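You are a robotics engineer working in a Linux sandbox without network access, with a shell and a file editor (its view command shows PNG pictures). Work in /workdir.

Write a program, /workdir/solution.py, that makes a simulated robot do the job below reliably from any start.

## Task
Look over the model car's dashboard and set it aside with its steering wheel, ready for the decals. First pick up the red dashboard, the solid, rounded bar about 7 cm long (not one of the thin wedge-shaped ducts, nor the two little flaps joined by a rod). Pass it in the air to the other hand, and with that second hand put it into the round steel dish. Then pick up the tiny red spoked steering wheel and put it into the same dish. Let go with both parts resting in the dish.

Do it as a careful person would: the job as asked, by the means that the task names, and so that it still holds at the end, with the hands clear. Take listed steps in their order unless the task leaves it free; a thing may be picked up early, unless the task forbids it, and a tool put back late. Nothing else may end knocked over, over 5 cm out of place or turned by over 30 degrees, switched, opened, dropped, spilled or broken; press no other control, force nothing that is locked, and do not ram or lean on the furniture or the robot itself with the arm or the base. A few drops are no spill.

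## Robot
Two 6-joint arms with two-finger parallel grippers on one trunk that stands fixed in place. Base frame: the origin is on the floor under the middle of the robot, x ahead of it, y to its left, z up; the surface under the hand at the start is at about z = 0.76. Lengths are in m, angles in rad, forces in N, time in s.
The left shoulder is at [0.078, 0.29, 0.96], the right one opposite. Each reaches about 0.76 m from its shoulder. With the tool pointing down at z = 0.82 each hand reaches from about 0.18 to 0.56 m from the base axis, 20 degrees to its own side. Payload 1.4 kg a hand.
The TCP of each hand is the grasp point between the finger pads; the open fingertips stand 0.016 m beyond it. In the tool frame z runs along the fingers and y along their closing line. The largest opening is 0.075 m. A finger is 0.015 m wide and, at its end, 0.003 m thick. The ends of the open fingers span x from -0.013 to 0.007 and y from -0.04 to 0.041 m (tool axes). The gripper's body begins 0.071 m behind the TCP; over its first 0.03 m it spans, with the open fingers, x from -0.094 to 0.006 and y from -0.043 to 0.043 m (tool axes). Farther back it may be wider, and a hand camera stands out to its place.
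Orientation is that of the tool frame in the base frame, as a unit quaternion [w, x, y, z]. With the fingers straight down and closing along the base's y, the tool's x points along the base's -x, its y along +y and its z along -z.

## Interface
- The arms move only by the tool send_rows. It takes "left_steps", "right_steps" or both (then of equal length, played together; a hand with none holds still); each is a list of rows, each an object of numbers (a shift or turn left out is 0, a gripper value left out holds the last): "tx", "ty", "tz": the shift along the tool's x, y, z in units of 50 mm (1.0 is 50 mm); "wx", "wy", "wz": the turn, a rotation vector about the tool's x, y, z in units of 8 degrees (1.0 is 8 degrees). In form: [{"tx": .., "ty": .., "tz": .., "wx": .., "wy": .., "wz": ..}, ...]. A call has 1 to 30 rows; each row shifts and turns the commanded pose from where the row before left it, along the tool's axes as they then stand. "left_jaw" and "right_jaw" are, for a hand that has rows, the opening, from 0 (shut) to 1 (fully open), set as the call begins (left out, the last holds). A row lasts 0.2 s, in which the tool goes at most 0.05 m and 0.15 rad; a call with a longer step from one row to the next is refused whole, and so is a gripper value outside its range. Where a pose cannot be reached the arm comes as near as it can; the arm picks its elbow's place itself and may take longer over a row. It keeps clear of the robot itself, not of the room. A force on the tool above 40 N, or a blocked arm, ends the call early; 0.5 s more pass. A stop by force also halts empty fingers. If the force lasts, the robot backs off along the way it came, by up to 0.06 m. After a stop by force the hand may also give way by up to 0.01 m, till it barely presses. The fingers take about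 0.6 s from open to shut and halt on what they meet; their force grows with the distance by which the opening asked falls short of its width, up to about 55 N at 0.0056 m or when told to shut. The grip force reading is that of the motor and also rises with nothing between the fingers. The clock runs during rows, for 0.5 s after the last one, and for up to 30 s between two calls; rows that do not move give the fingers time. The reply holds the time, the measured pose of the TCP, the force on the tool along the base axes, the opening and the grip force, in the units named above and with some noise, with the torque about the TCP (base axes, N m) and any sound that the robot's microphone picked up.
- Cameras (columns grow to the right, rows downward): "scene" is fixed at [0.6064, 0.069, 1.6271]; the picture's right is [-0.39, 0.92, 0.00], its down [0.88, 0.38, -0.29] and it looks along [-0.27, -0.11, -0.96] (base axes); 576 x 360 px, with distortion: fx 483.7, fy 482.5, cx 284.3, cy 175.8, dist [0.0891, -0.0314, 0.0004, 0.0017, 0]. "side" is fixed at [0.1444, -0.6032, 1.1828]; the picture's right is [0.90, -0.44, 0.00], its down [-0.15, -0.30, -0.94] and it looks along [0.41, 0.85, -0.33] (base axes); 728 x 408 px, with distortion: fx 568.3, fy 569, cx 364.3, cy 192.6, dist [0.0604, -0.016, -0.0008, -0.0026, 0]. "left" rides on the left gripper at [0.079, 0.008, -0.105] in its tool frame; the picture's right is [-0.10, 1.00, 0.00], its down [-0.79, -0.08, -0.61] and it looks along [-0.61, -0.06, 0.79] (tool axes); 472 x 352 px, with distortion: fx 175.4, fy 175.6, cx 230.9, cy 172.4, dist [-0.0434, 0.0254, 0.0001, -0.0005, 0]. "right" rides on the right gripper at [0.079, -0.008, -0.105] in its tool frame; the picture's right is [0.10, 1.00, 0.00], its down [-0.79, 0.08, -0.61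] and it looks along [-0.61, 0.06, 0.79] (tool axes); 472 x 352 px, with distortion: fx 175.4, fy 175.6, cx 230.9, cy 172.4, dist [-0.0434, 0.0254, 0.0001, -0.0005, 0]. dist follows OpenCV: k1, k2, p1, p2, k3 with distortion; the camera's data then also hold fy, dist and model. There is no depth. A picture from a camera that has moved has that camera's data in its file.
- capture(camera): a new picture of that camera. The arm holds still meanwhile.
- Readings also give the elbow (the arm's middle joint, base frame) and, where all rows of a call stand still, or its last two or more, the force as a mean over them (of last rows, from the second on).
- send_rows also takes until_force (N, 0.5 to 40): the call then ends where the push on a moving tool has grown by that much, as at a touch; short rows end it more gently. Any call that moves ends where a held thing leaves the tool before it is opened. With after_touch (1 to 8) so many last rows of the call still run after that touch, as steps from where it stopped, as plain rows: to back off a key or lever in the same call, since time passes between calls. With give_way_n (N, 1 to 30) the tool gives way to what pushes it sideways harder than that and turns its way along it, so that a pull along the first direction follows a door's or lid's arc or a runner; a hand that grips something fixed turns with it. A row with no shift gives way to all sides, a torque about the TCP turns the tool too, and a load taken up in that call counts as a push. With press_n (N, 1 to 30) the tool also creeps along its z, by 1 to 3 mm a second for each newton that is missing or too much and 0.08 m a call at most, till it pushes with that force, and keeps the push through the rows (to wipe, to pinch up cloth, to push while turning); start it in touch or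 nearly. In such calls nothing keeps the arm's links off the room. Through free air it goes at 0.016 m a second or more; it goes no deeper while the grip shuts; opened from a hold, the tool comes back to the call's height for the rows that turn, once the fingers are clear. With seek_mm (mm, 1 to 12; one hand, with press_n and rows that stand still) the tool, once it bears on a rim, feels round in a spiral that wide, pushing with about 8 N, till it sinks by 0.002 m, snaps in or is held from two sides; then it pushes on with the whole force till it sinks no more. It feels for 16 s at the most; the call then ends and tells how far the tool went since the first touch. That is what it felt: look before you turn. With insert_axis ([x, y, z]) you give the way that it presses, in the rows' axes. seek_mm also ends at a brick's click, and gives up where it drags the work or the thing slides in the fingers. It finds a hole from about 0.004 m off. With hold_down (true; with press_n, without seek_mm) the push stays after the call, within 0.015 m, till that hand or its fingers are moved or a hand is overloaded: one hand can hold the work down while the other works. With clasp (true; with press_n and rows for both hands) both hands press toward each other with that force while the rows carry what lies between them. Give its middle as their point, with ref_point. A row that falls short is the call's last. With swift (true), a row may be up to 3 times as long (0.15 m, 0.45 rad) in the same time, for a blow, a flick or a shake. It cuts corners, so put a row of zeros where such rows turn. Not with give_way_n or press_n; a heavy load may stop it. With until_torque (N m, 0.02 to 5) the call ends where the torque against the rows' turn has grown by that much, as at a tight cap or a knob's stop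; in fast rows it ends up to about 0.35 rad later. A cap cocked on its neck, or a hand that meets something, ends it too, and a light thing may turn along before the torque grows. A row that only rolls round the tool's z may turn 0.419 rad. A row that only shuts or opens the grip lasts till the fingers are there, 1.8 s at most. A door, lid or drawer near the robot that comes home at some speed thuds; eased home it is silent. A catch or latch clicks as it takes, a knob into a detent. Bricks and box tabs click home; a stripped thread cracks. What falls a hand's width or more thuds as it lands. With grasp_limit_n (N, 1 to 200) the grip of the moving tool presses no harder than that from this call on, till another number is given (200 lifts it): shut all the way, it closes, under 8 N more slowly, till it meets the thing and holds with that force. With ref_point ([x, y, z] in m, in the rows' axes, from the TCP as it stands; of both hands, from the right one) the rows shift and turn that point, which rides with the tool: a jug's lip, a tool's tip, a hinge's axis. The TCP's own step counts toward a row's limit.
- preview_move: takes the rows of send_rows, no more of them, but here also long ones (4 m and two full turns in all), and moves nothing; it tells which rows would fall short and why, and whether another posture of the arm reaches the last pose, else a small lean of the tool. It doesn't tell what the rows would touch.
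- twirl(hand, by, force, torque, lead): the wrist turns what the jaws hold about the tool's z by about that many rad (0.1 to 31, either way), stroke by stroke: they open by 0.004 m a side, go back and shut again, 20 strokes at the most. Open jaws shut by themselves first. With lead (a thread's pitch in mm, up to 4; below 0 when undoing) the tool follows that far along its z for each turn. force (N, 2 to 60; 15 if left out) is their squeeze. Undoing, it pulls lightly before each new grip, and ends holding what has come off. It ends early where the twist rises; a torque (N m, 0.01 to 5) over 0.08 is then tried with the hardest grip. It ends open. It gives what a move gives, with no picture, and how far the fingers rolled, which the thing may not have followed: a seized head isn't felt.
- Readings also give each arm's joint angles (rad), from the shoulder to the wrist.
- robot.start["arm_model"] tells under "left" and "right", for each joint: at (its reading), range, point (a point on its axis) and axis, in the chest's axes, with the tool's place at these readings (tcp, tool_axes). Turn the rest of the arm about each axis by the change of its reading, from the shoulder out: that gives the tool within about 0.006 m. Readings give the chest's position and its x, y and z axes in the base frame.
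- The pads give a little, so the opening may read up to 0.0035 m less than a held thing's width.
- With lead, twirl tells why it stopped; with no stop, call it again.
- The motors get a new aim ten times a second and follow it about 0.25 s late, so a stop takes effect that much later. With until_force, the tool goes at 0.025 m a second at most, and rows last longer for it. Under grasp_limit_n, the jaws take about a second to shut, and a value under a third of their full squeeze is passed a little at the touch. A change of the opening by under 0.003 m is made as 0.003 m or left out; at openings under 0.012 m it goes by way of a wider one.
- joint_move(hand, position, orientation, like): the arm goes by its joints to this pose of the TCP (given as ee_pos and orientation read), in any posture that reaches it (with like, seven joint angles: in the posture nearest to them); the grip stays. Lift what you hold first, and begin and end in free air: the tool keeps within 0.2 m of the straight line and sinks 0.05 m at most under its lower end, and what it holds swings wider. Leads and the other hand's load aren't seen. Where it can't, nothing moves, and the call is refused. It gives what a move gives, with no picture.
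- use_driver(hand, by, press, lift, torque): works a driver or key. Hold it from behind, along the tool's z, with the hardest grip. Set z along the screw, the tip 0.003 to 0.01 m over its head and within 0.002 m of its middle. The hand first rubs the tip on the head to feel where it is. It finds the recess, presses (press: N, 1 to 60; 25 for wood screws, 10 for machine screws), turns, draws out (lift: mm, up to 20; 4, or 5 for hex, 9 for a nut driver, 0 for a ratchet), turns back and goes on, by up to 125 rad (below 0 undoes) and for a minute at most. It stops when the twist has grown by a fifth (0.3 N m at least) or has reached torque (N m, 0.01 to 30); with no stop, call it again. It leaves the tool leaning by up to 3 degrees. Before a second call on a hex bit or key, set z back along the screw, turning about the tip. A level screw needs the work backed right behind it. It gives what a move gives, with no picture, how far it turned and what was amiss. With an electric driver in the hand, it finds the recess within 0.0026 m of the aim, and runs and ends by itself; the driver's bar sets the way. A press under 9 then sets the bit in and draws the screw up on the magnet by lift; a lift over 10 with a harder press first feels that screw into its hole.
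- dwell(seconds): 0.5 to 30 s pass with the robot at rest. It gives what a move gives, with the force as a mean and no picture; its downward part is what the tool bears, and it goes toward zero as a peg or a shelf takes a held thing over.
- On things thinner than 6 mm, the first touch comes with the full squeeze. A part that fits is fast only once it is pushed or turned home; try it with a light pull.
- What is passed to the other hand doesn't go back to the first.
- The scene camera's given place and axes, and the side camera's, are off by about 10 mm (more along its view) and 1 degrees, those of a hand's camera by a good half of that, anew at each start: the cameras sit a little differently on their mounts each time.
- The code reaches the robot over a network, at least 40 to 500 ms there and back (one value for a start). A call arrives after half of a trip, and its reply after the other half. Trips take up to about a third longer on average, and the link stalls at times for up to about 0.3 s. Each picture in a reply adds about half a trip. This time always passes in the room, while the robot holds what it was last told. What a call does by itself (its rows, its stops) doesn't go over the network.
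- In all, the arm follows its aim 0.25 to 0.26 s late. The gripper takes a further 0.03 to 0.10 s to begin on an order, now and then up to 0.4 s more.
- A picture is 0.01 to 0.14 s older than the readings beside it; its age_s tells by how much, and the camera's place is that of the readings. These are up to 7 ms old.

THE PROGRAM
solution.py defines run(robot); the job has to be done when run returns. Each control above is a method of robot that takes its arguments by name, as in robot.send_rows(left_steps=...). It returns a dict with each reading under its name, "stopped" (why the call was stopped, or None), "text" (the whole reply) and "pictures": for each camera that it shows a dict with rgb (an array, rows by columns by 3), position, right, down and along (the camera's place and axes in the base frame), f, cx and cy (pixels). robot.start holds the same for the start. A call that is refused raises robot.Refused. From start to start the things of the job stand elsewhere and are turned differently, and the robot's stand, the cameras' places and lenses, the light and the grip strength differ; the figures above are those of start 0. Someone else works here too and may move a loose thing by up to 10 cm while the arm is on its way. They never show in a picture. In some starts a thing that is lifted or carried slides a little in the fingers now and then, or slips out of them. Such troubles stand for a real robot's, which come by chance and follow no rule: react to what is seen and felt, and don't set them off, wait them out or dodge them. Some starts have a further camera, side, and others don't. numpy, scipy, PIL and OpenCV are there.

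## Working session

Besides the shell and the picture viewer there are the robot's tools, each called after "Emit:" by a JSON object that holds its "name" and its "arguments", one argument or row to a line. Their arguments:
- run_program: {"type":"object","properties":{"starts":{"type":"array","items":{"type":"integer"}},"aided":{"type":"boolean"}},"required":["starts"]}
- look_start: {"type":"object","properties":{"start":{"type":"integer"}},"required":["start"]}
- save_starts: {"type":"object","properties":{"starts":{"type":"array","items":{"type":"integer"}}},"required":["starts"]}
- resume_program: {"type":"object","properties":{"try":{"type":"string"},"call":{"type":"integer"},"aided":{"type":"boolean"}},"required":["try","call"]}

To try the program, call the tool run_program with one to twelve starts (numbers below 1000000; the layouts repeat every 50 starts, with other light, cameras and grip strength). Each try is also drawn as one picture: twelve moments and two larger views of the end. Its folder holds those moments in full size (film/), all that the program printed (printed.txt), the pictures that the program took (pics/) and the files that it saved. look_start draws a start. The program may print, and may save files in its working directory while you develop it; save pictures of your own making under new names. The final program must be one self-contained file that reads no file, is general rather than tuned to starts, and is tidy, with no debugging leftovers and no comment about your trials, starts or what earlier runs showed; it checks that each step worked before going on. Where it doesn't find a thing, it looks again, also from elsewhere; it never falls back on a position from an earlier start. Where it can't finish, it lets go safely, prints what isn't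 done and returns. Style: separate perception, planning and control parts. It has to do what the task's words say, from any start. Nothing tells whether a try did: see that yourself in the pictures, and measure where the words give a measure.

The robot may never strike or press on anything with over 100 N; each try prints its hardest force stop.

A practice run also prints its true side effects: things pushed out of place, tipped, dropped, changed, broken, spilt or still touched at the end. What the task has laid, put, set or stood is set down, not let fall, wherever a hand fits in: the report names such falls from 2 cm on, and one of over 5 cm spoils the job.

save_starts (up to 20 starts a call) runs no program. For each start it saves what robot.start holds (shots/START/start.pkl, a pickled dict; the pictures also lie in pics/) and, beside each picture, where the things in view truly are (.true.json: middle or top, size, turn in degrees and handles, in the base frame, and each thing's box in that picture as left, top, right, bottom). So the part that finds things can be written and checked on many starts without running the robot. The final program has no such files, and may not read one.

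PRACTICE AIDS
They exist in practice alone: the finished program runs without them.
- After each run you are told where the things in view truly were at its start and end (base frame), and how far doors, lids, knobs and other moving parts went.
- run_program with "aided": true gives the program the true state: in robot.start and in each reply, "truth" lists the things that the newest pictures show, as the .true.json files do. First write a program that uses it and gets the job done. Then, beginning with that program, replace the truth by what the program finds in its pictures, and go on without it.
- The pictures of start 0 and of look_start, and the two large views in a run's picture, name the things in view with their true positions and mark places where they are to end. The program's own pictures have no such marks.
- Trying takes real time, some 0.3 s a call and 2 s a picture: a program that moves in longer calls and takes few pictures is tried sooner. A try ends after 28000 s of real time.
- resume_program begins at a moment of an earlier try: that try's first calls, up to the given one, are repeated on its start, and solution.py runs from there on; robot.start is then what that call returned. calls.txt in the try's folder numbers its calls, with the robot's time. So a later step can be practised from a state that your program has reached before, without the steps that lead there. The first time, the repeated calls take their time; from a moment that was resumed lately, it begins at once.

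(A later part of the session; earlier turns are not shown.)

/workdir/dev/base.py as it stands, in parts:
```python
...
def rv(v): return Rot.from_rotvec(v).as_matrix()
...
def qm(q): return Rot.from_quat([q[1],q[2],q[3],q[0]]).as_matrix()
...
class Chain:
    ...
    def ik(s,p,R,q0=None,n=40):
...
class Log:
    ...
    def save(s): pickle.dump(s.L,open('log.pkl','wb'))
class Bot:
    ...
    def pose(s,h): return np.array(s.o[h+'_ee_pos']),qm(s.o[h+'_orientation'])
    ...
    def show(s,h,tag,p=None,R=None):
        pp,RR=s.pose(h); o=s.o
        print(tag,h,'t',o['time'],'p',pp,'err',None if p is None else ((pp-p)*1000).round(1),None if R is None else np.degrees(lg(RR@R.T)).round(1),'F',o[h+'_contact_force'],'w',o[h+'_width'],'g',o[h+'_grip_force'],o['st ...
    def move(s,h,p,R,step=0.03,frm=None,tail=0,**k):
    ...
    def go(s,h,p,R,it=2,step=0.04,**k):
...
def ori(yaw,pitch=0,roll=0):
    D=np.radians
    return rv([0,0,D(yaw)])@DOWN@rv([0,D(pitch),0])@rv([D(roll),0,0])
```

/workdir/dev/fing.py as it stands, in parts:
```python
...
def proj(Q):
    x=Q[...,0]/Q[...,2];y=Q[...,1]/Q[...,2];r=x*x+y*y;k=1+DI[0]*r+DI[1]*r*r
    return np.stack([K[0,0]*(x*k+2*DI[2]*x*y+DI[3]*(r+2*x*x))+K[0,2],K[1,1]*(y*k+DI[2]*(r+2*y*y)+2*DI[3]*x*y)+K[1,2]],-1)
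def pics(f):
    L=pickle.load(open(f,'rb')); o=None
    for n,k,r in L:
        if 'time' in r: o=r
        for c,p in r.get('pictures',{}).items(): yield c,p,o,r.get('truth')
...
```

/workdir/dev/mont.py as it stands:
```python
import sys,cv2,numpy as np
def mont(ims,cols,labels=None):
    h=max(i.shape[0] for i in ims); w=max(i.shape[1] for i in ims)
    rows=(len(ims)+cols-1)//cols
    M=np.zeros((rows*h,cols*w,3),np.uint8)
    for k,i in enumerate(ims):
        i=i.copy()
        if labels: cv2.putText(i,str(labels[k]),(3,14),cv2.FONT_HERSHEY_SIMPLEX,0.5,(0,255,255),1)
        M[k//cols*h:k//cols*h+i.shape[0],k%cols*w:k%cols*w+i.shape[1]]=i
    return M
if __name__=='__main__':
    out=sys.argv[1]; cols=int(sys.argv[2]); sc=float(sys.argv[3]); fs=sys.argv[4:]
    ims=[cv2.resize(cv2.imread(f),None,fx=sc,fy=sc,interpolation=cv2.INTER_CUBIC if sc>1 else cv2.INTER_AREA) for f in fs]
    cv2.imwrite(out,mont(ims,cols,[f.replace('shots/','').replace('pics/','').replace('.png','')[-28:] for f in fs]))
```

View /workdir/dev/m.png

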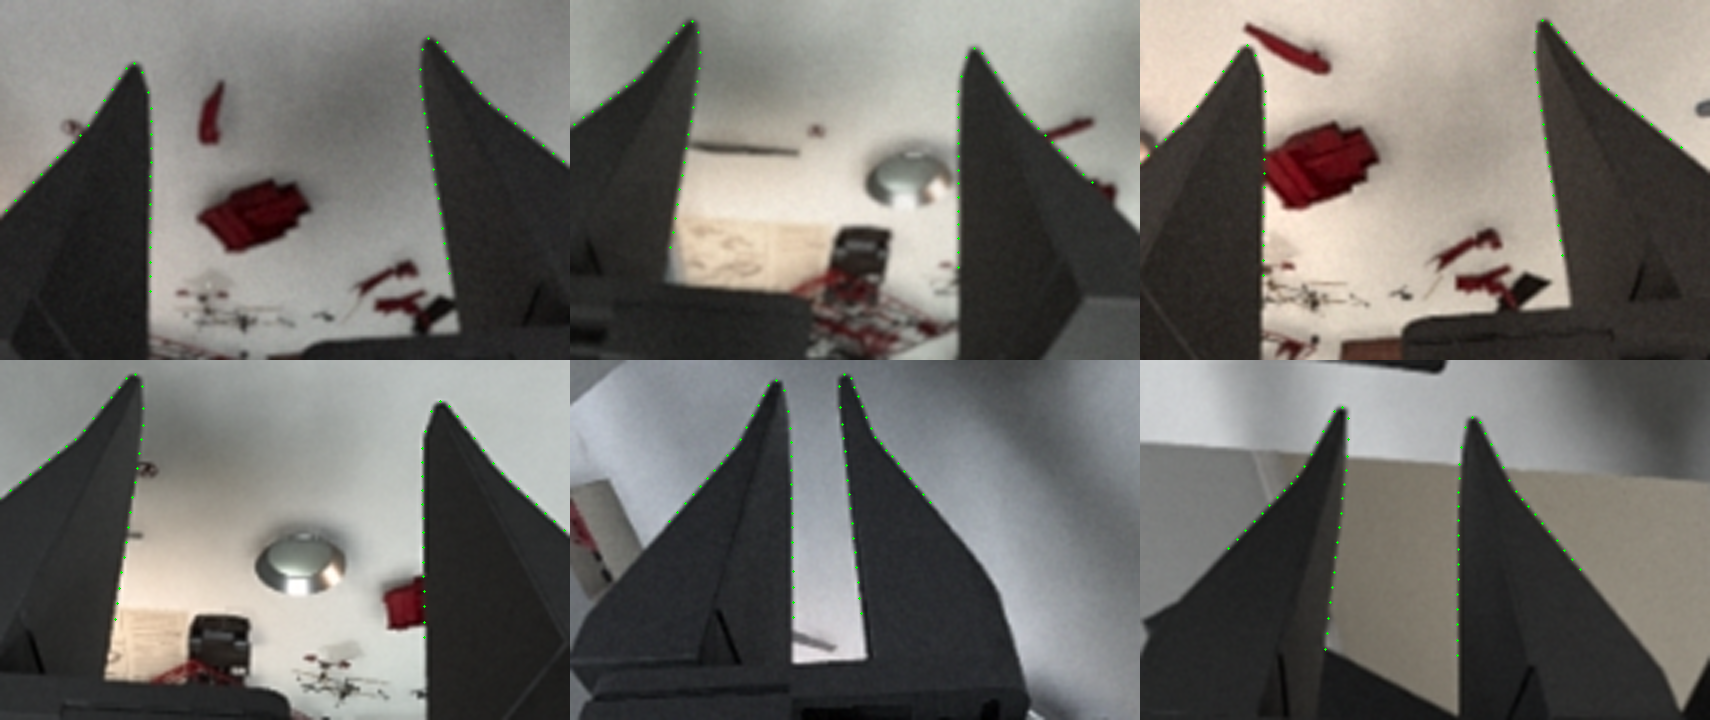

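```bash
cd /workdir; cat > dev/ba.py <<'E'
import sys; sys.path.insert(0,'dev')
from fing import *
import scipy.sparse as sp
def nominal(h):
    s=1 if h=='left' else -1
    al=np.array([-0.609,-0.06*s,0.791]); al/=np.linalg.norm(al); r=np.array([-0.0976*s,0.9952,0]); r-=al*(r@al); r/=np.linalg.norm(r)
    return np.array([0.0793,0.0078*s,-0.1046]),np.stack([r,np.cross(al,r),al],1)
M,X=pickle.load(open('dev/fing.pkl','rb'))
def rays(u): 
    v=cv2.undistortPoints(np.array(u,float).reshape(-1,1,2),K,DI)[:,0]; v=np.c_[v,np.ones(len(v))]; return v/np.linalg.norm(v,axis=1)[:,None]
for s in (0,3,7):
    V=[]
    for c,p,o,tr in list(pics(f'runs/003_start{s}/log.pkl'))[4:]:
        if c in('left','right') and o[c+'_width']>0.07:
            t,R=nominal(c); x=X[(s,c)]; V.append(dict(h=c,im=p['rgb'],t=t+x[:3],C=rv(x[3:])@R,p=np.array(o[c+'_ee_pos']),R=qm(o[c+'_orientation']),q=o[c+'_joint angles'],tr=tr))
    sift=cv2.SIFT_create(contrastThreshold=0.015)
    for v in V:
        mx=np.max([w['im'].max(2) for w in V if w['h']==v['h']],0); m=cv2.erode((mx>95).astype(np.uint8),np.ones((9,9)))
        g=cv2.resize(cv2.cvtColor(v['im'],cv2.COLOR_RGB2GRAY),None,fx=2,fy=2,interpolation=cv2.INTER_CUBIC)
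        k,v['d']=sift.detectAndCompute(g,cv2.resize(m,None,fx=2,fy=2)); v['r']=rays([(np.array(a.pt)-.25+.5)/2-.5 for a in k])
    def cam(v,x): R=v['R']@rv(x[3:]); return v['p']+x[:3]+R@v['t'],R@v['C']
    PA=[]
    for i in range(len(V)):
        for j in range(i):
            if np.linalg.norm(cam(V[i],np.zeros(6))[0]-cam(V[j],np.zeros(6))[0])<0.03: continue
            m=[a for a,b in cv2.BFMatcher().knnMatch(V[i]['d'],V[j]['d'],2) if a.distance<0.75*b.distance]
            if len(m)<25: continue
            a=V[i]['r'][[k.queryIdx for k in m]]; b=V[j]['r'][[k.trainIdx for k in m]]
            E,inl=cv2.findEssentialMat(a[:,:2]/a[:,2:],b[:,:2]/b[:,2:],np.eye(3),cv2.RANSAC,0.999,0.7/175); inl=inl[:,0]>0
            if inl.sum()>20: PA.append((i,j,a[inl],b[inl]))
    LM=[]
    for i,v in enumerate(V):
        im=v['im'].astype(float); red=((im[...,0]-im[...,1])/(im[...,0]+im[...,1]+20)>0.12).astype(np.uint8)
        n,lab,st,cen=cv2.connectedComponentsWithStats(red); c,R=cam(v,np.zeros(6))
        for t in v['tr']:
            if t['name']=='red steering wheel':
                u=proj((t['centre']-c)@R); d=np.linalg.norm(cen-u,axis=1); d[(st[:,4]<12)|(st[:,4]>300)]=99
                if d.min()<25: LM.append((i,np.array(t['centre']),rays([cen[d.argmin()]])[0]))
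    def res(z):
        z=z.reshape(-1,6); C=[cam(v,x) for v,x in zip(V,z)]; o=[]
        for i,j,a,b in PA:
            t=C[j][0]-C[i][0]; t/=np.linalg.norm(t); A=a@C[i][1].T; B=b@C[j][1].T; n=np.cross(t,A); n2=np.cross(t,B)
            o.append((n*B).sum(1)/np.sqrt((n*n).sum(1)+(n2*n2).sum(1))*175/0.2)
        for i,P,r in LM:
            d=P-C[i][0]; o.append((d/np.linalg.norm(d)-C[i][1]@r)*175/0.7)
        return np.concatenate(o+[(z/[.004,.004,.004,.08,.08,.08]).ravel()])
    o=least_squares(res,np.zeros(6*len(V)),loss='soft_l1',x_scale=0.01,max_nfev=40)
    print('start',s,len(PA),sum(V[i]['h']!=V[j]['h'] for i,j,_,_ in PA),len(LM),np.median(abs(o.fun)))
    for v,x in zip(V,o.x.reshape(-1,6)): print(v['h'][0],v['p'].round(2),'dp',(x[:3]*1000).round(1),'tool rot',np.degrees(x[3:]).round(1),'base rot',np.degrees(v['R']@x[3:]).round(1))
E
time python3 dev/ba.py
```

```text
start 0 65 7 8 1.8249513174885457
l [0.4  0.15 0.9 ] dp [-23.6 -17.5 -33.8] tool rot [-0.6 -0.6  0.3] base rot [ 0.4 -0.8 -0.3]
l [0.4  0.15 0.85] dp [-23.6 -17.1 -11.7] tool rot [-0.5 -0.1  0.4] base rot [ 0.4 -0.2 -0.4]
l [0.4  0.15 0.81] dp [-27.7 -18.4  14.1] tool rot [0.7 1.6 0.3] base rot [-0.1  1.8 -0.3]
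l [0.4  0.15 0.85] dp [-24.1 -16.8 -14.5] tool rot [-0.5 -0.3  0.1] base rot [ 0.4 -0.4 -0.1]
l [0.4  0.1  0.85] dp [-18.4  10.9 -15.5] tool rot [ 0.1 -0.4  1.9] base rot [-0.2 -0.3 -1.9]
l [0.4  0.15 0.85] dp [-24.3 -18.1 -13.1] tool rot [-0.6 -0.2  0.4] base rot [ 0.5 -0.4 -0.4]
l [0.4  0.15 0.85] dp [ 57.8  66.  -36.1] tool rot [0.1 1.3 1.7] base rot [-0.7  1.1 -1.7]
l [0.4  0.15 0.85] dp [-38.4 -53.1  -7.4] tool rot [-0.6  0.1 -0.9] base rot [ 0.2 -0.5  0.9]
l [0.48 0.1  0.85] dp [-67.9 -22.5  -9.2] tool rot [-1.5 -0.4 -1.6] base rot [ 0.9 -0.8  1.8]
l [0.55 0.05 0.85] dp [-35.7 -33.7 -25.6] tool rot [-0.7 -0.1 -0.8] base rot [ 0.2 -0.2  1. ]
l [0.33 0.15 0.85] dp [-36.3 107.7  20. ] tool rot [1.  0.4 2. ] base rot [-0.8  0.8 -2. ]
r [ 0.4  -0.15  0.9 ] dp [13.3 -3.8  5.4] tool rot [ 0.2 -0.6 -0.1] base rot [-0.  -0.6  0.1]
r [ 0.4  -0.15  0.85] dp [13.7 -3.1 17.9] tool rot [0.1 0.  0.1] base rot [-0.1 -0.  -0.1]
r [ 0.4  -0.15  0.81] dp [13.1 -3.1 22.6] tool rot [ 0.1 -0.2  0.1] base rot [-0.  -0.2 -0.1]
r [ 0.4  -0.15  0.85] dp [13.8 -3.3 18. ] tool rot [0.1 0.1 0.1] base rot [-0.1  0.1 -0.1]
r [ 0.4  -0.1   0.85] dp [ 12.5 -14.6  17.4] tool rot [ 0.1 -0.2  0. ] base rot [ 0.  -0.3 -0. ]
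r [ 0.4  -0.15  0.85] dp [13.8 -2.8 17.1] tool rot [ 0.1  0.1 -0. ] base rot [-0.1  0.1  0. ]
r [ 0.4  -0.15  0.85] dp [ 1.  -0.9  0.5] tool rot [-0. -0.  0.] base rot [-0. -0. -0.]
r [ 0.4  -0.15  0.85] dp [ 0.7 -1.  -0.6] tool rot [0. 0. 0.] base rot [-0. -0. -0.]
r [ 0.48 -0.1   0.85] dp [-3.7 -5.5 21.6] tool rot [-0.7  0.1 -0.1] base rot [0.6 0.4 0.2]
r [ 0.55 -0.05  0.85] dp [ 7.9 18.1  5.1] tool rot [-0.3 -0.4  0.8] base rot [ 0.7 -0.1 -0.6]
r [ 0.33 -0.15  0.85] dp [182.2  28.8   6.5] tool rot [ 0.2  0.4 -0.3] base rot [-0.3  0.3  0.3]
start 3 51 2 11 0.4226927839379725
l [0.4  0.15 0.9 ] dp [-6.6  3.4 -7.4] tool rot [0.  0.1 0.1] base rot [ 0.   0.1 -0.1]
l [0.4  0.15 0.85] dp [ -2.    1.2 -13.3] tool rot [-0.  -0.4  0.2] base rot [-0.1 -0.4 -0.2]
l [0.4  0.15 0.81] dp [-0.4 -2.1  4.9] tool rot [0.6 1.9 0.5] base rot [ 0.1  2.  -0.5]
l [0.4  0.15 0.85] dp [ -3.    0.5 -16. ] tool rot [-0.1 -0.3  0. ] base rot [-0.  -0.3 -0. ]
l [0.4  0.1  0.85] dp [ -1.    1.4 -11.5] tool rot [-0.9 -0.5 -0. ] base rot [ 0.6 -0.8  0. ]
l [0.4  0.15 0.85] dp [ -3.1  -0.5 -14.1] tool rot [-0.  -0.1  0.4] base rot [-0.  -0.1 -0.4]
l [0.4  0.15 0.85] dp [-29.3  -7.   -9.5] tool rot [-0.2  0.1  0. ] base rot [ 0.1  0.1 -0. ]
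l [0.4  0.15 0.85] dp [-204.7   12.2  -47.4] tool rot [-0.4  0.8  4.2] base rot [ 0.8 -0.2 -4.2]
l [0.48 0.1  0.85] dp [-0.3 -1.6 -8.5] tool rot [-0.4  0.   0.2] base rot [ 0.4 -0.2 -0.1]
l [0.55 0.05 0.85] dp [-0.7  0.9  4.3] tool rot [-0.1  1.8 -0.3] base rot [0.7 1.7 0.3]
l [0.33 0.15 0.85] dp [ -3.9   3.7 -21.5] tool rot [-0.8 -0.2  0.1] base rot [ 0.6 -0.5 -0.1]
r [ 0.4  -0.15  0.9 ] dp [ 23.9   6.1 -23.6] tool rot [ 0.  -0.3 -0. ] base rot [ 0.1 -0.3  0. ]
r [ 0.4  -0.15  0.85] dp [24.   6.2 11.3] tool rot [-0.2 -0.1 -0.2] base rot [ 0.2 -0.   0.2]
r [ 0.4  -0.15  0.81] dp [23.9  6.8 37.3] tool rot [-0.3 -0.2  0. ] base rot [ 0.4 -0.1 -0. ]
r [ 0.4  -0.15  0.85] dp [23.4  5.7  9.9] tool rot [-0.2  0.  -0.1] base rot [0.2 0.1 0.1]
r [ 0.4  -0.1   0.85] dp [ 24.4 -28.4   9. ] tool rot [ 0.1 -0.3 -0. ] base rot [-0.  -0.3  0. ]
r [ 0.4  -0.15  0.85] dp [23.4  6.9 10.7] tool rot [-0.1 -0.1 -0.2] base rot [ 0.1 -0.   0.2]
r [ 0.4  -0.15  0.85] dp [ 1.5  3.9 -0.8] tool rot [-0.  0. -0.] base rot [ 0. -0.  0.]
r [ 0.4  -0.15  0.85] dp [1.8 3.  1. ] tool rot [ 0. -0. -0.] base rot [ 0. -0.  0.]
r [ 0.48 -0.1   0.85] dp [-22.3 -20.   19.5] tool rot [ 0.3  0.1 -0.4] base rot [-0.4 -0.   0.4]
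r [ 0.55 -0.05  0.85] dp [ 10.6 -10.9   4. ] tool rot [ 0.9  0.4 -0.5] base rot [-1.1 -0.1  0.1]
r [ 0.33 -0.15  0.85] dp [68.9 10.5  9.6] tool rot [ 0.  -0.4  0.1] base rot [ 0.1 -0.3 -0.1]
start 7 55 2 8 0.6177667589797293
l [0.4  0.15 0.9 ] dp [-0.6  6.3  5. ] tool rot [-0.9 -1.4  0.8] base rot [ 0.4 -1.6 -0.8]
l [0.4  0.15 0.85] dp [1.  6.3 9.2] tool rot [-0.8 -0.5  0.8] base rot [ 0.6 -0.8 -0.8]
l [0.4  0.15 0.81] dp [ 0.5  6.6 24.2] tool rot [-0.3  1.7  0.9] base rot [ 0.8  1.5 -0.9]
l [0.4  0.15 0.85] dp [1.  6.6 9.6] tool rot [-0.8 -0.4  0.9] base rot [ 0.7 -0.7 -0.9]
l [0.4  0.1  0.85] dp [-2.7  6.2  7.9] tool rot [-0.8 -0.5  1. ] base rot [ 0.6 -0.8 -1. ]
l [0.4  0.15 0.85] dp [0.3 5.8 8.5] tool rot [-0.8 -0.4  0.9] base rot [ 0.7 -0.7 -0.9]
l [0.4  0.15 0.85] dp [7.4 3.5 0.8] tool rot [ 0.  -0.2 -0.3] base rot [ 0.1 -0.2  0.3]
l [0.4  0.15 0.85] dp [ 6.7  3.  -2. ] tool rot [-0.2  0.2 -0.3] base rot [ 0.2 -0.1  0.3]
l [0.48 0.1  0.85] dp [-4.3 -2.   7.2] tool rot [ 0.  -0.4  1. ] base rot [-0.  -0.4 -1. ]
l [0.55 0.05 0.85] dp [ -6.7 -10.5  11.8] tool rot [ 0.8  1.1 -0.2] base rot [-0.3  1.4 -0.2]
l [0.33 0.15 0.85] dp [ 1.  13.3  8.6] tool rot [-1.  -0.5  0.9] base rot [ 0.7 -0.9 -1. ]
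r [ 0.4  -0.15  0.9 ] dp [ 9.9  4.9 14.6] tool rot [ 0.3  0.4 -0.9] base rot [-0.4  0.3  0.9]
r [ 0.4  -0.15  0.85] dp [  5.9   7.  -27.5] tool rot [ 0.7 -0.1 -0.8] base rot [-0.7 -0.4  0.8]
r [ 0.4  -0.15  0.81] dp [  5.    6.7 -55.2] tool rot [ 0.6 -0.1 -0.8] base rot [-0.6 -0.3  0.8]
r [ 0.4  -0.15  0.85] dp [26.9 -6.1  8.8] tool rot [-0.3  2.4 -1.3] base rot [-0.5  2.4  1.3]
r [ 0.4  -0.1   0.85] dp [  7.4  38.2 -23. ] tool rot [ 0.8  0.1 -0.6] base rot [-0.8 -0.2  0.6]
r [ 0.4  -0.15  0.85] dp [  5.7   4.6 -26.4] tool rot [ 0.7  0.1 -0.7] base rot [-0.7 -0.1  0.7]
r [ 0.4  -0.15  0.85] dp [-4.5 -0.7 -3.2] tool rot [ 0.3  0.  -0.3] base rot [-0.3  0.2  0.3]
r [ 0.4  -0.15  0.85] dp [-0.  0. -0.] tool rot [-0. -0. -0.] base rot [0. 0. 0.]
r [ 0.48 -0.1   0.85] dp [ 54.4  29.1 -26.5] tool rot [ 0.5  0.8 -1.1] base rot [-0.9  0.5  1. ]
r [ 0.55 -0.05  0.85] dp [  0.1 -14.1   4.8] tool rot [ 0.2  1.  -1.1] base rot [-1.   0.6  0.9]
r [ 0.33 -0.15  0.85] dp [-46.6   5.6 -21. ] tool rot [ 0.9  0.2 -0.6] base rot [-0.9 -0.2  0.6]
real	1m8.126s
user	1m26.035s
sys	0m1.016s
```

```bash
cd /workdir; python3 - <<'E'
s=open('dev/ba.py').read()
s=s.replace("m=cv2.erode((mx>95).astype(np.uint8),np.ones((9,9)))","""m=np.ones(mx.shape,np.uint8)
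        for sg in(1,-1):
            P=np.array([[.008,.036,.018],[.008,.044,.018],[.008,.08,-.06],[-.06,.036,-.06],[-.008,.036,.018]])*[1,sg,1]
            cv2.fillConvexPoly(m,cv2.convexHull(proj((P-v['t'])@v['C']).astype(np.int32)),0)
        m[235:,80:410]=0; m=cv2.erode(m,np.ones((13,13)))""")
s=s.replace("""    o=least_squares(res,np.zeros(6*len(V)),loss='soft_l1',x_scale=0.01,max_nfev=40)
""","""    z=np.zeros(6*len(V))
    for sc in (30,20,10,5,3,2,2,2,2,2,2,2):
        r=res(z); J=np.stack([(res(z+1e-6*e)-r)/1e-6 for e in np.eye(len(z))],1)
        w=1/(1+(r/sc)**2); w[-len(z):]=1; w[-len(z)-3*len(LM):-len(z)]=1/(1+(r[-len(z)-3*len(LM):-len(z)]/sc/3)**2)
        H=J.T@(w[:,None]*J); z=z-np.linalg.solve(H,J.T@(w*r))
    class o: x=z; fun=r
    sd=np.sqrt(np.diag(np.linalg.inv(H))).reshape(-1,6)
""").replace("for v,x in zip(V,o.x.reshape(-1,6)): print(","for v,x,e in zip(V,o.x.reshape(-1,6),sd): print(np.degrees(e[3:].max()).round(1),")
open('dev/ba.py','w').write(s)
E
time python3 dev/ba.py
```

```text
start 0 37 2 8 2.5322378055963632
1.1 l [0.4  0.15 0.9 ] dp [  6.9  -6.3 -39.6] tool rot [10.2 10.9  9.1] base rot [-6.  13.8 -9. ]
1.1 l [0.4  0.15 0.85] dp [  6.  -10.2  -8. ] tool rot [ 9.4 16.8  8.5] base rot [-3.2 19.  -8.6]
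1.1 l [0.4  0.15 0.81] dp [-8.8 -9.  28.3] tool rot [ 9.8 20.1  9. ] base rot [-2.4 22.3 -9. ]
1.1 l [0.4  0.15 0.85] dp [ -1.2 -10.5   6.7] tool rot [10.3 17.6  8.3] base rot [-3.6 20.  -8.4]
1.1 l [0.4  0.1  0.85] dp [ 5.9 14.2 -7.9] tool rot [10.3 16.4  9.7] base rot [-4.1 19.  -9.8]
1.1 l [0.4  0.15 0.85] dp [ 0.5 -9.3 -9.7] tool rot [ 8.4 16.9  9. ] base rot [-2.1 18.7 -9.1]
1.0 l [0.4  0.15 0.85] dp [42.5 34.8 29.4] tool rot [ 26.3 -15.9  69.9] base rot [-14.9 -26.9 -69.9]
4.6 l [0.4  0.15 0.85] dp [0. 0. 0.] tool rot [0. 0. 0.] base rot [0. 0. 0.]
1.0 l [0.48 0.1  0.85] dp [  6.1   0.4 -15.7] tool rot [ 12.   15.3 -14.1] base rot [-6.6 19.9 11.7]
0.9 l [0.55 0.05 0.85] dp [-146.8   29.    26.3] tool rot [19.7 13.4 19.1] base rot [ -3.1  16.2 -25.7]
1.1 l [0.33 0.15 0.85] dp [61.9 -1.3  0.4] tool rot [14.7 13.6  6.8] base rot [-7.6 18.5 -6.8]
1.0 r [ 0.4  -0.15  0.9 ] dp [-19.4 -11.3 -32.6] tool rot [  5.9 -34.  -13.5] base rot [  6.  -34.   13.5]
1.0 r [ 0.4  -0.15  0.85] dp [  1.1  -2.1 -11. ] tool rot [  3.3 -31.3 -13.9] base rot [  7.6 -30.5  13.9]
1.0 r [ 0.4  -0.15  0.81] dp [ 5.5  2.8 13.3] tool rot [  1.3 -28.3 -14.4] base rot [  8.6 -27.   14.4]
1.0 r [ 0.4  -0.15  0.85] dp [  0.5  -2.2 -11.2] tool rot [  3.2 -31.3 -13.9] base rot [  7.7 -30.5  13.9]
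1.0 r [ 0.4  -0.1   0.85] dp [ -2.5 -16.7  -5.6] tool rot [  2.8 -31.5 -15.5] base rot [  8.1 -30.5  15.6]
1.0 r [ 0.4  -0.15  0.85] dp [ -1.2  -2.6 -10.6] tool rot [  3.3 -31.4 -14. ] base rot [  7.6 -30.6  14. ]
4.0 r [ 0.4  -0.15  0.85] dp [ 0.6 -1.3  0.1] tool rot [ 1.4 -2.4  4.4] base rot [-2.5 -1.4 -4.4]
3.7 r [ 0.4  -0.15  0.85] dp [ 0.8 -0.9 -0.4] tool rot [1.3 2.6 4. ] base rot [-2.8 -0.8 -4. ]
4.0 r [ 0.48 -0.1   0.85] dp [ 0.7 -0.7  0. ] tool rot [ 2.  -0.8  1. ] base rot [-1.3 -1.5 -1.3]
1.0 r [ 0.55 -0.05  0.85] dp [-18.3   8.7  -1. ] tool rot [-17.5 -16.1 -33.5] base rot [  8.5 -13.8  37.7]
1.0 r [ 0.33 -0.15  0.85] dp [57.9 37.  13.2] tool rot [ -9.4 -38.2 -14.8] base rot [ 24.7 -30.7  14.6]
start 3 22 2 11 0.5616385935627908
1.6 l [0.4  0.15 0.9 ] dp [ 1.3 -5.  -9.5] tool rot [-1.1 22.4 -6.8] base rot [ 8.8 20.7  6.7]
1.6 l [0.4  0.15 0.85] dp [-8.6 -1.3  3.2] tool rot [-1.1 23.1 -6.7] base rot [ 9.  21.3  6.7]
2.5 l [0.4  0.15 0.81] dp [ 2.5 -1.4  0.4] tool rot [26.8 43.8 48.7] base rot [-10.6  50.4 -48.6]
1.6 l [0.4  0.15 0.85] dp [-8.1 -0.3  1.5] tool rot [-1.2 23.4 -6.7] base rot [ 9.1 21.6  6.7]
1.6 l [0.4  0.1  0.85] dp [-1.3  0.5 -7.4] tool rot [-2.1 22.9 -6.9] base rot [ 9.9 20.8  6.9]
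1.6 l [0.4  0.15 0.85] dp [-9.6 -2.3  1.5] tool rot [-1.  23.3 -6.4] base rot [ 9.  21.5  6.5]
4.6 l [0.4  0.15 0.85] dp [0. 0. 0.] tool rot [0. 0. 0.] base rot [0. 0. 0.]
4.6 l [0.4  0.15 0.85] dp [0. 0. 0.] tool rot [0. 0. 0.] base rot [0. 0. 0.]
1.6 l [0.48 0.1  0.85] dp [-14.   11.7 -21.9] tool rot [-0.3 24.4 -5.9] base rot [ 9.6 22.4  5.9]
4.3 l [0.55 0.05 0.85] dp [-0.1  0.4 -0.8] tool rot [-4.7  2.   3.5] base rot [ 6.  -0.6 -1.2]
1.6 l [0.33 0.15 0.85] dp [22.1  6.8 22.7] tool rot [ 1.7 23.9 -5.5] base rot [ 8.6 22.4  5.5]
1.1 r [ 0.4  -0.15  0.9 ] dp [-17.7  -7.4 -17.2] tool rot [ -7.8 -21.2  10.6] base rot [ 14.5 -17.2 -10.6]
1.4 r [ 0.4  -0.15  0.85] dp [-26.8  21.8  -9.8] tool rot [  6.7 -10.2   5. ] base rot [ -2.8 -11.9  -5. ]
3.8 r [ 0.4  -0.15  0.81] dp [0.1 0.4 0. ] tool rot [-0.3 -0.3 -1.1] base rot [ 0.4 -0.2  1.1]
1.1 r [ 0.4  -0.15  0.85] dp [-9.5 -5.9 -9.6] tool rot [-11.3 -22.4  10. ] base rot [ 18.3 -17.1 -10. ]
1.1 r [ 0.4  -0.1   0.85] dp [  3.  -15.2   3.1] tool rot [-11.4 -22.7   9.5] base rot [ 18.4 -17.5  -9.6]
1.8 r [ 0.4  -0.15  0.85] dp [-26.6 -10.5 -19. ] tool rot [  9.   -4.2 -11.7] base rot [-7.  -7.  11.8]
3.4 r [ 0.4  -0.15  0.85] dp [ -2.1 -10.2 -14.3] tool rot [-13.4  -3.9   1.6] base rot [  9.6 -10.1  -1.6]
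3.6 r [ 0.4  -0.15  0.85] dp [0.1 0.3 0.1] tool rot [ 0.4 -0.6 -1.1] base rot [ 0.5 -0.5  1.1]
3.8 r [ 0.48 -0.1   0.85] dp [0.4 0.1 0.2] tool rot [ 0.6 -0.6 -1.3] base rot [-0.5 -0.9  1.2]
4.6 r [ 0.55 -0.05  0.85] dp [0. 0. 0.] tool rot [0. 0. 0.] base rot [0. 0. 0.]
1.0 r [ 0.33 -0.15  0.85] dp [61.6 34.2 19.6] tool rot [ -7.3 -27.9  20. ] base rot [ 18.3 -22.2 -20.1]
start 7 45 3 8 0.6201343348655325
0.5 l [0.4  0.15 0.9 ] dp [-3.2  3.   0.2] tool rot [-4.1 -6.1  2.6] base rot [ 1.8 -7.1 -2.6]
0.5 l [0.4  0.15 0.85] dp [2.6 4.  1.1] tool rot [-4.  -5.9  2.6] base rot [ 1.8 -6.9 -2.6]
0.5 l [0.4  0.15 0.81] dp [6.3 4.8 4.7] tool rot [-3.7 -5.3  2.6] base rot [ 1.7 -6.3 -2.6]
0.5 l [0.4  0.15 0.85] dp [2.1 4.  0.6] tool rot [-4.  -5.9  2.7] base rot [ 1.8 -6.9 -2.7]
0.5 l [0.4  0.1  0.85] dp [-3.   4.2 -1.9] tool rot [-4.  -5.9  2.7] base rot [ 1.7 -6.9 -2.7]
0.5 l [0.4  0.15 0.85] dp [1.9 3.8 0.4] tool rot [-4.  -5.7  2.6] base rot [ 1.9 -6.7 -2.6]
3.9 l [0.4  0.15 0.85] dp [0.7 0.5 0.2] tool rot [ 0.3 -1.6 -2.6] base rot [ 0.6 -1.5  2.6]
3.9 l [0.4  0.15 0.85] dp [ 0.6  0.4 -0.2] tool rot [-1.3  1.  -2.4] base rot [ 1.2 -1.1  2.4]
0.5 l [0.48 0.1  0.85] dp [-6.6 -5.8  6.5] tool rot [-3.3 -5.4  3.3] base rot [ 1.2 -6.5 -2.6]
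0.5 l [0.55 0.05 0.85] dp [ 2.7 -4.6 -6.3] tool rot [ 1.8 -8.3  5.6] base rot [-2.8 -7.9 -5.8]
0.5 l [0.33 0.15 0.85] dp [ 3.7 12.1 -5.2] tool rot [-4.7 -5.4  2.6] base rot [ 1.9 -6.8 -2.6]
0.5 r [ 0.4  -0.15  0.9 ] dp [  6.    5.9 -13. ] tool rot [ -4.   -1.4 -14. ] base rot [ 4.2  0.1 14. ]
0.5 r [ 0.4  -0.15  0.85] dp [5.4 9.4 4.4] tool rot [ -4.7  -0.1 -14. ] base rot [ 4.5  1.5 14. ]
0.5 r [ 0.4  -0.15  0.81] dp [  0.9  15.4 -15.5] tool rot [ -2.7   0.3 -14.1] base rot [ 2.5  1.2 14.1]
0.5 r [ 0.4  -0.15  0.85] dp [7.1 8.4 3.4] tool rot [ -4.9  -0.2 -13.9] base rot [ 4.6  1.5 13.9]
0.5 r [ 0.4  -0.1   0.85] dp [-7.  19.8 10.7] tool rot [ -4.6  -0.1 -13.8] base rot [ 4.3  1.4 13.8]
0.5 r [ 0.4  -0.15  0.85] dp [6.  8.6 3.2] tool rot [ -4.6   0.1 -13.9] base rot [ 4.3  1.7 13.9]
1.1 r [ 0.4  -0.15  0.85] dp [-32.7 -56.9  21. ] tool rot [ 11.3 -19.9  28.5] base rot [-19.7 -11.7 -28.5]
4.6 r [ 0.4  -0.15  0.85] dp [0. 0. 0.] tool rot [0. 0. 0.] base rot [0. 0. 0.]
0.5 r [ 0.48 -0.1   0.85] dp [ 31.7  17.8 -31.5] tool rot [ -8.1  -0.  -12.7] base rot [ 5.3  2.4 13.9]
0.6 r [ 0.55 -0.05  0.85] dp [ -9.4  -4.1 -16.5] tool rot [-13.9 -22.   -2.4] base rot [ 19.7 -15.2   8. ]
0.5 r [ 0.33 -0.15  0.85] dp [-11.  -12.9   2.6] tool rot [ -3.8  -0.3 -14.1] base rot [ 3.6  1.3 14.1]
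real	0m23.948s
user	0m28.797s
sys	0m1.136s
```

```bash
cd /workdir; cat > dev/red.py <<'E'
import sys; sys.path.insert(0,'dev')
from fing import *
def redness(rgb):
    im=rgb.astype(np.float32); L=np.log(im+20)
    a=L[...,0]-L[...,1]; b=L[...,1]-L[...,2]
    br=im.sum(2)>np.percentile(im.sum(2),60)
    a-=np.median(a[br]); b-=np.median(b[br])
    return a-np.maximum(b,0)
ims=[]
for s in (6,7,8,12,15,18):
    d=pickle.load(open(f'shots/{s}/start.pkl','rb')); ims.append(d['pictures']['scene']['rgb'])
for s,k in ((0,12),(3,13),(7,8),(0,25),(3,26),(7,25)):
    ims.append(list(pics(f'runs/003_start{s}/log.pkl'))[k][1]['rgb'])
out=[]
for im in ims:
    r=redness(im); o=im[...,::-1].copy(); o[r>0.1]=(255,0,0); o[r>0.2]=(0,255,0); o[r>0.4]=(0,255,255); o[r>0.7]=(0,0,255); out.append(o)
cv2.imwrite('dev/m.png',mont(out,3))
E
python3 dev/red.py
```

```text
(no output)
```

View /workdir/dev/m.png

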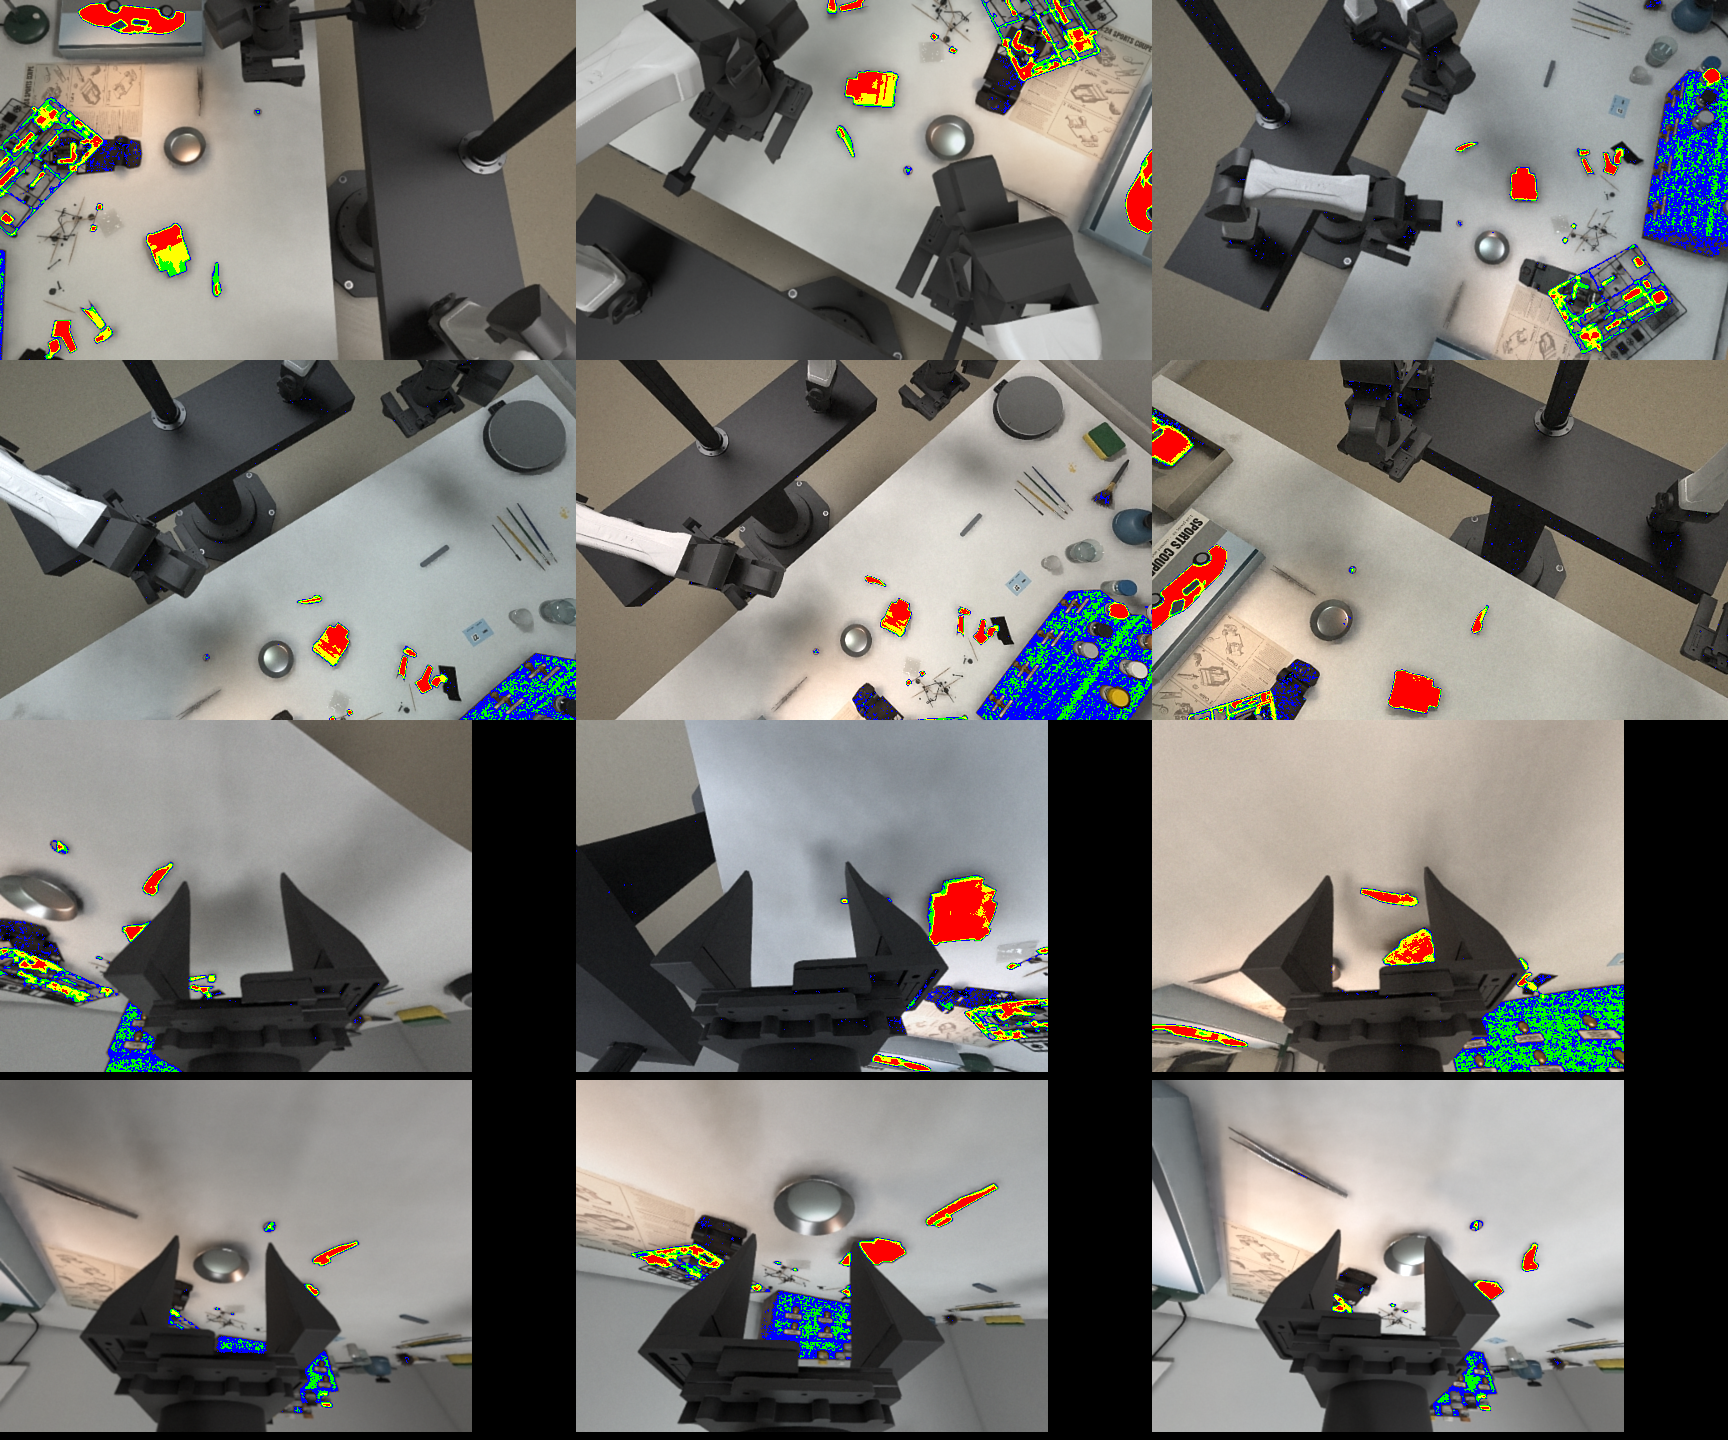

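```bash
cd /workdir; sed -i "s/        print(tag,h,'t'/        print(file=open('trace.txt','a'),*(tag,h,'t'/; s/,list(o.get('pictures',{})))$/))/" dev/base.py; cat > dev/e3.py <<'E'
def run(robot):
    r=Log(robot)
    try:
        b=Bot(r)
        T=lambda n: np.array([t for t in b.o['truth'] if t['name']==n][0]['centre'])
        W,Di,Da=T('red steering wheel'),T('steel parts dish'),T('red dashboard')
        b.go('left',[0.25,0.42,0.95],ori(0)); b.go('right',[0.25,-0.42,0.95],ori(0))
        r.capture(camera='scene')
        def look(h,P,yaw,pitch,ahead,z,side=0):
            R=ori(yaw,pitch); p=P+rv([0,0,np.radians(yaw)])@[ahead,side,0]; p[2]=z
            if b.ch[h].ik(p,R)[1]>1e-3: return
            b.go(h,b.pose(h)[0]*[1,1,0]+[0,0,0.85],b.cmd[h][1],it=0); b.go(h,p*[1,1,0]+[0,0,0.85],R,it=0); b.go(h,p,R); r.capture(camera=h)
        for yaw in (-110,-70,-30,10,50): look('left',Da,yaw,-22,0.05,0.81)
        for yaw in (-110,-70,-30,10,50): look('left',Da,yaw,0,0.03,0.81)
        for yaw in (-70,-30,10): look('left',np.array([0.56,0.08,0]),yaw,-22,0,0.9)
        b.go('left',[0.25,0.42,0.95],ori(0))
        for yaw in (-20,30,80): look('right',W,yaw,-25,0.04,0.80)
        for yaw in (-20,30,80): look('right',Di,yaw,-30,0.04,0.83)
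        for yaw in (70,30,-10): look('right',np.array([0.56,-0.05,0]),yaw,-22,0,0.9)
        for yaw in (110,70,30,-10,-50): look('right',np.array([0.47,-0.06,0]),yaw,0,0,0.9)
        b.go('right',[0.25,-0.42,0.95],ori(0))
    finally: r.save()
E
cat dev/base.py dev/e3.py > solution.py; python3 -c "import solution"
```

```text
(no output)
```

Emit:
{"name": "run_program", "arguments": {
  "starts": [4,6,16],
  "aided": true
}}

```text
start 4: the program ran to its end; ended at 179 s after 119 calls; force stops 0; side effects: none; picture: runs/004_start4/film.png
truly, at the start (base frame, m): red dashboard middle [0.424, 0.111, 0.765], turned -141.0 degrees; steel parts dish middle [0.521, -0.079, 0.768], turned -6.0 degrees; red steering wheel middle [0.344, -0.167, 0.762], turned -22.0 degrees; grey sanding stick middle [0.515, 0.45, 0.762], turned -86.0 degrees; tweezers leaf middle [0.501, -0.25, 0.763], turned to -0.0 degrees (shut 0.0, open 4.0); steel tweezers middle [0.506, -0.25, 0.764], turned -90.0 degrees; steel paint stirrer middle [0.582, 0.628, 0.761], turned 0.0 degrees
truly, at the end (base frame, m): red dashboard middle [0.424, 0.111, 0.765], turned -141.0 degrees; steel parts dish middle [0.521, -0.079, 0.768], turned -6.0 degrees; red steering wheel middle [0.344, -0.167, 0.762], turned -22.0 degrees; tweezers leaf middle [0.501, -0.25, 0.763], turned to -0.0 degrees (shut 0.0, open 4.0); steel tweezers middle [0.506, -0.25, 0.764], turned -90.0 degrees; open kit box middle [0.435, -0.715, 0.784], turned 180.0 degrees; red body shell middle [0.395, -0.761, 0.782], turned -92.0 degrees; clear window piece middle [0.488, -0.689, 0.767], turned -170.0 degrees; rear silver model wheel middle [0.463, -0.737, 0.767], turned -90.0 degrees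; rear model tyre middle [0.463, -0.737, 0.767], turned -90.0 degrees; kit box lid middle [0.645, -0.432, 0.78], turned 0.0 degrees; front silver model wheel middle [0.505, -0.72, 0.765], turned -90.0 degrees
truly, parts that move: tweezers leaf turns from 0 (shut) to 4 (open) degrees: -0 at the start, -0 to -0 on the way, -0 at the end; turntable button slides from 0 (shut) to 2 (open) mm: -0 at the start, -0 to -0 on the way, -0 at the end; turntable platter turns from 0 (shut) to 360 (open) degrees: 0 at the start, 0 to 0 on the way, 0 at the end

start 6: the program ran to its end; ended at 169 s after 120 calls; force stops 0; side effects: none; picture: runs/004_start6/film.png
truly, at the start (base frame, m): red dashboard middle [0.467, 0.21, 0.765], turned -88.0 degrees; steel parts dish middle [0.532, -0.067, 0.768], turned -99.0 degrees; red steering wheel middle [0.378, -0.144, 0.762], turned 145.0 degrees; tweezers leaf middle [0.501, -0.2, 0.763], turned to -0.0 degrees (shut 0.0, open 4.0); steel tweezers middle [0.506, -0.2, 0.764], turned -90.0 degrees; grey sanding stick middle [0.515, 0.5, 0.762], turned -86.0 degrees; red cabin tub middle [0.556, 0.152, 0.771], turned -70.0 degrees
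truly, at the end (base frame, m): red dashboard middle [0.467, 0.21, 0.765], turned -88.0 degrees; steel parts dish middle [0.532, -0.067, 0.768], turned -99.0 degrees; red steering wheel middle [0.378, -0.144, 0.762], turned 145.0 degrees; open kit box middle [0.435, -0.665, 0.784], turned 180.0 degrees; red body shell middle [0.395, -0.711, 0.782], turned -92.0 degrees; clear window piece middle [0.488, -0.639, 0.767], turned -170.0 degrees; tweezers leaf middle [0.501, -0.2, 0.763], turned to -0.0 degrees (shut 0.0, open 4.0); rear silver model wheel middle [0.463, -0.687, 0.767], turned -90.0 degrees; rear model tyre middle [0.463, -0.687, 0.767], turned -90.0 degrees; steel tweezers middle [0.506, -0.2, 0.764], turned -90.0 degrees; front silver model wheel middle [0.505, -0.67, 0.765], turned -90.0 degrees; rear silver model wheel middle [0.501, -0.71, 0.767], turned -90.0 degrees; rear model tyre middle [0.501, -0.71, 0.767], turned -90.0 degrees; kit box lid middle [0.645, -0.382, 0.78], turned 0.0 degrees; front silver model wheel middle [0.485, -0.745, 0.765], turned -90.0 degrees
truly, parts that move: tweezers leaf turns from 0 (shut) to 4 (open) degrees: -0 at the start, -0 to -0 on the way, -0 at the end

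start 16: the program ran to its end; ended at 154 s after 120 calls; force stops 0; side effects: none; picture: runs/004_start16/film.png
truly, at the start (base frame, m): red dashboard middle [0.455, 0.162, 0.765], turned 107.0 degrees; steel parts dish middle [0.537, -0.106, 0.768], turned -3.0 degrees; red steering wheel middle [0.359, -0.173, 0.762], turned -35.0 degrees; tweezers leaf middle [0.501, -0.25, 0.763], turned to -0.0 degrees (shut 0.0, open 4.0); steel tweezers middle [0.506, -0.25, 0.764], turned -90.0 degrees; grey sanding stick middle [0.515, 0.45, 0.762], turned -86.0 degrees; kit box lid middle [0.645, -0.432, 0.78], turned 0.0 degrees; red cabin tub middle [0.556, 0.102, 0.771], turned -70.0 degrees; turntable platter middle [0.37, 0.84, 0.789], turned to 0.0 degrees (shut 0.0, open 360.0); black chassis pan middle [0.717, -0.105, 0.77], turned -90.0 degrees
truly, at the end (base frame, m): red dashboard middle [0.455, 0.162, 0.765], turned 107.0 degrees; steel parts dish middle [0.537, -0.106, 0.768], turned -3.0 degrees; red steering wheel middle [0.359, -0.173, 0.762], turned -35.0 degrees; grey sanding stick middle [0.515, 0.45, 0.762], turned -86.0 degrees; tweezers leaf middle [0.501, -0.25, 0.763], turned to -0.0 degrees (shut 0.0, open 4.0); steel tweezers middle [0.506, -0.25, 0.764], turned -90.0 degrees; open kit box middle [0.435, -0.715, 0.784], turned 180.0 degrees; red body shell middle [0.395, -0.761, 0.782], turned -92.0 degrees; clear window piece middle [0.488, -0.689, 0.767], turned -170.0 degrees; rear silver model wheel middle [0.463, -0.737, 0.767], turned -90.0 degrees; rear model tyre middle [0.463, -0.737, 0.767], turned -90.0 degrees; kit box lid middle [0.645, -0.432, 0.78], turned 0.0 degrees; front silver model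 wheel middle [0.505, -0.72, 0.765], turned -90.0 degrees
truly, parts that move: tweezers leaf turns from 0 (shut) to 4 (open) degrees: -0 at the start, -0 to -0 on the way, -0 at the end; turntable platter turns from 0 (shut) to 360 (open) degrees: 0 at the start, 0 to 0 on the way, 0 at the end
```

```bash
cd /workdir; cat > dev/close.py <<'E'
import sys; sys.path.insert(0,'dev')
from fing import *
ims=[];L=[]
for s in (4,6,16):
    for i,(c,p,o,tr) in enumerate(pics(f'runs/004_start{s}/log.pkl')):
        if i==0: T=tr
        if c not in('left','right') or o[c+'_ee_pos'][2]>0.84: continue
        R=np.stack([p['right'],p['down'],p['along']],1)
        n='red dashboard' if c=='left' else 'red steering wheel' if o[c+'_ee_pos'][2]<0.81 else 'steel parts dish'
        if s==4 and n!='red steering wheel': continue
        if s==6 and n=='steel parts dish': continue
        t=[t for t in T if t['name']==n][0]; Q=(t['centre']-p['position'])@R; u=proj(Q).astype(int)
        im=p['rgb'].astype(float); 
        if 'red' in n:
            k,lab,st,cen=cv2.connectedComponentsWithStats(((im[...,0]-im[...,1])/(im[...,0]+im[...,1]+20)>0.12).astype(np.uint8)); d=np.linalg.norm(cen-u,axis=1); d[st[:,4]<30]=999; d[0]=999; u=cen[d.argmin()].astype(int)
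        h=int(175*t['size'][0]/Q[2]*0.66)
        ims.append(cv2.resize(cv2.copyMakeBorder(p['rgb'][...,::-1],200,200,200,200,0)[200+u[1]-h:200+u[1]+h,200+u[0]-h:200+u[0]+h],(220,220),interpolation=cv2.INTER_CUBIC)); L.append(f'{s} {i}')
cv2.imwrite('dev/m.png',mont(ims,8,L))
E
python3 dev/close.py
```

```text
(no output)
```

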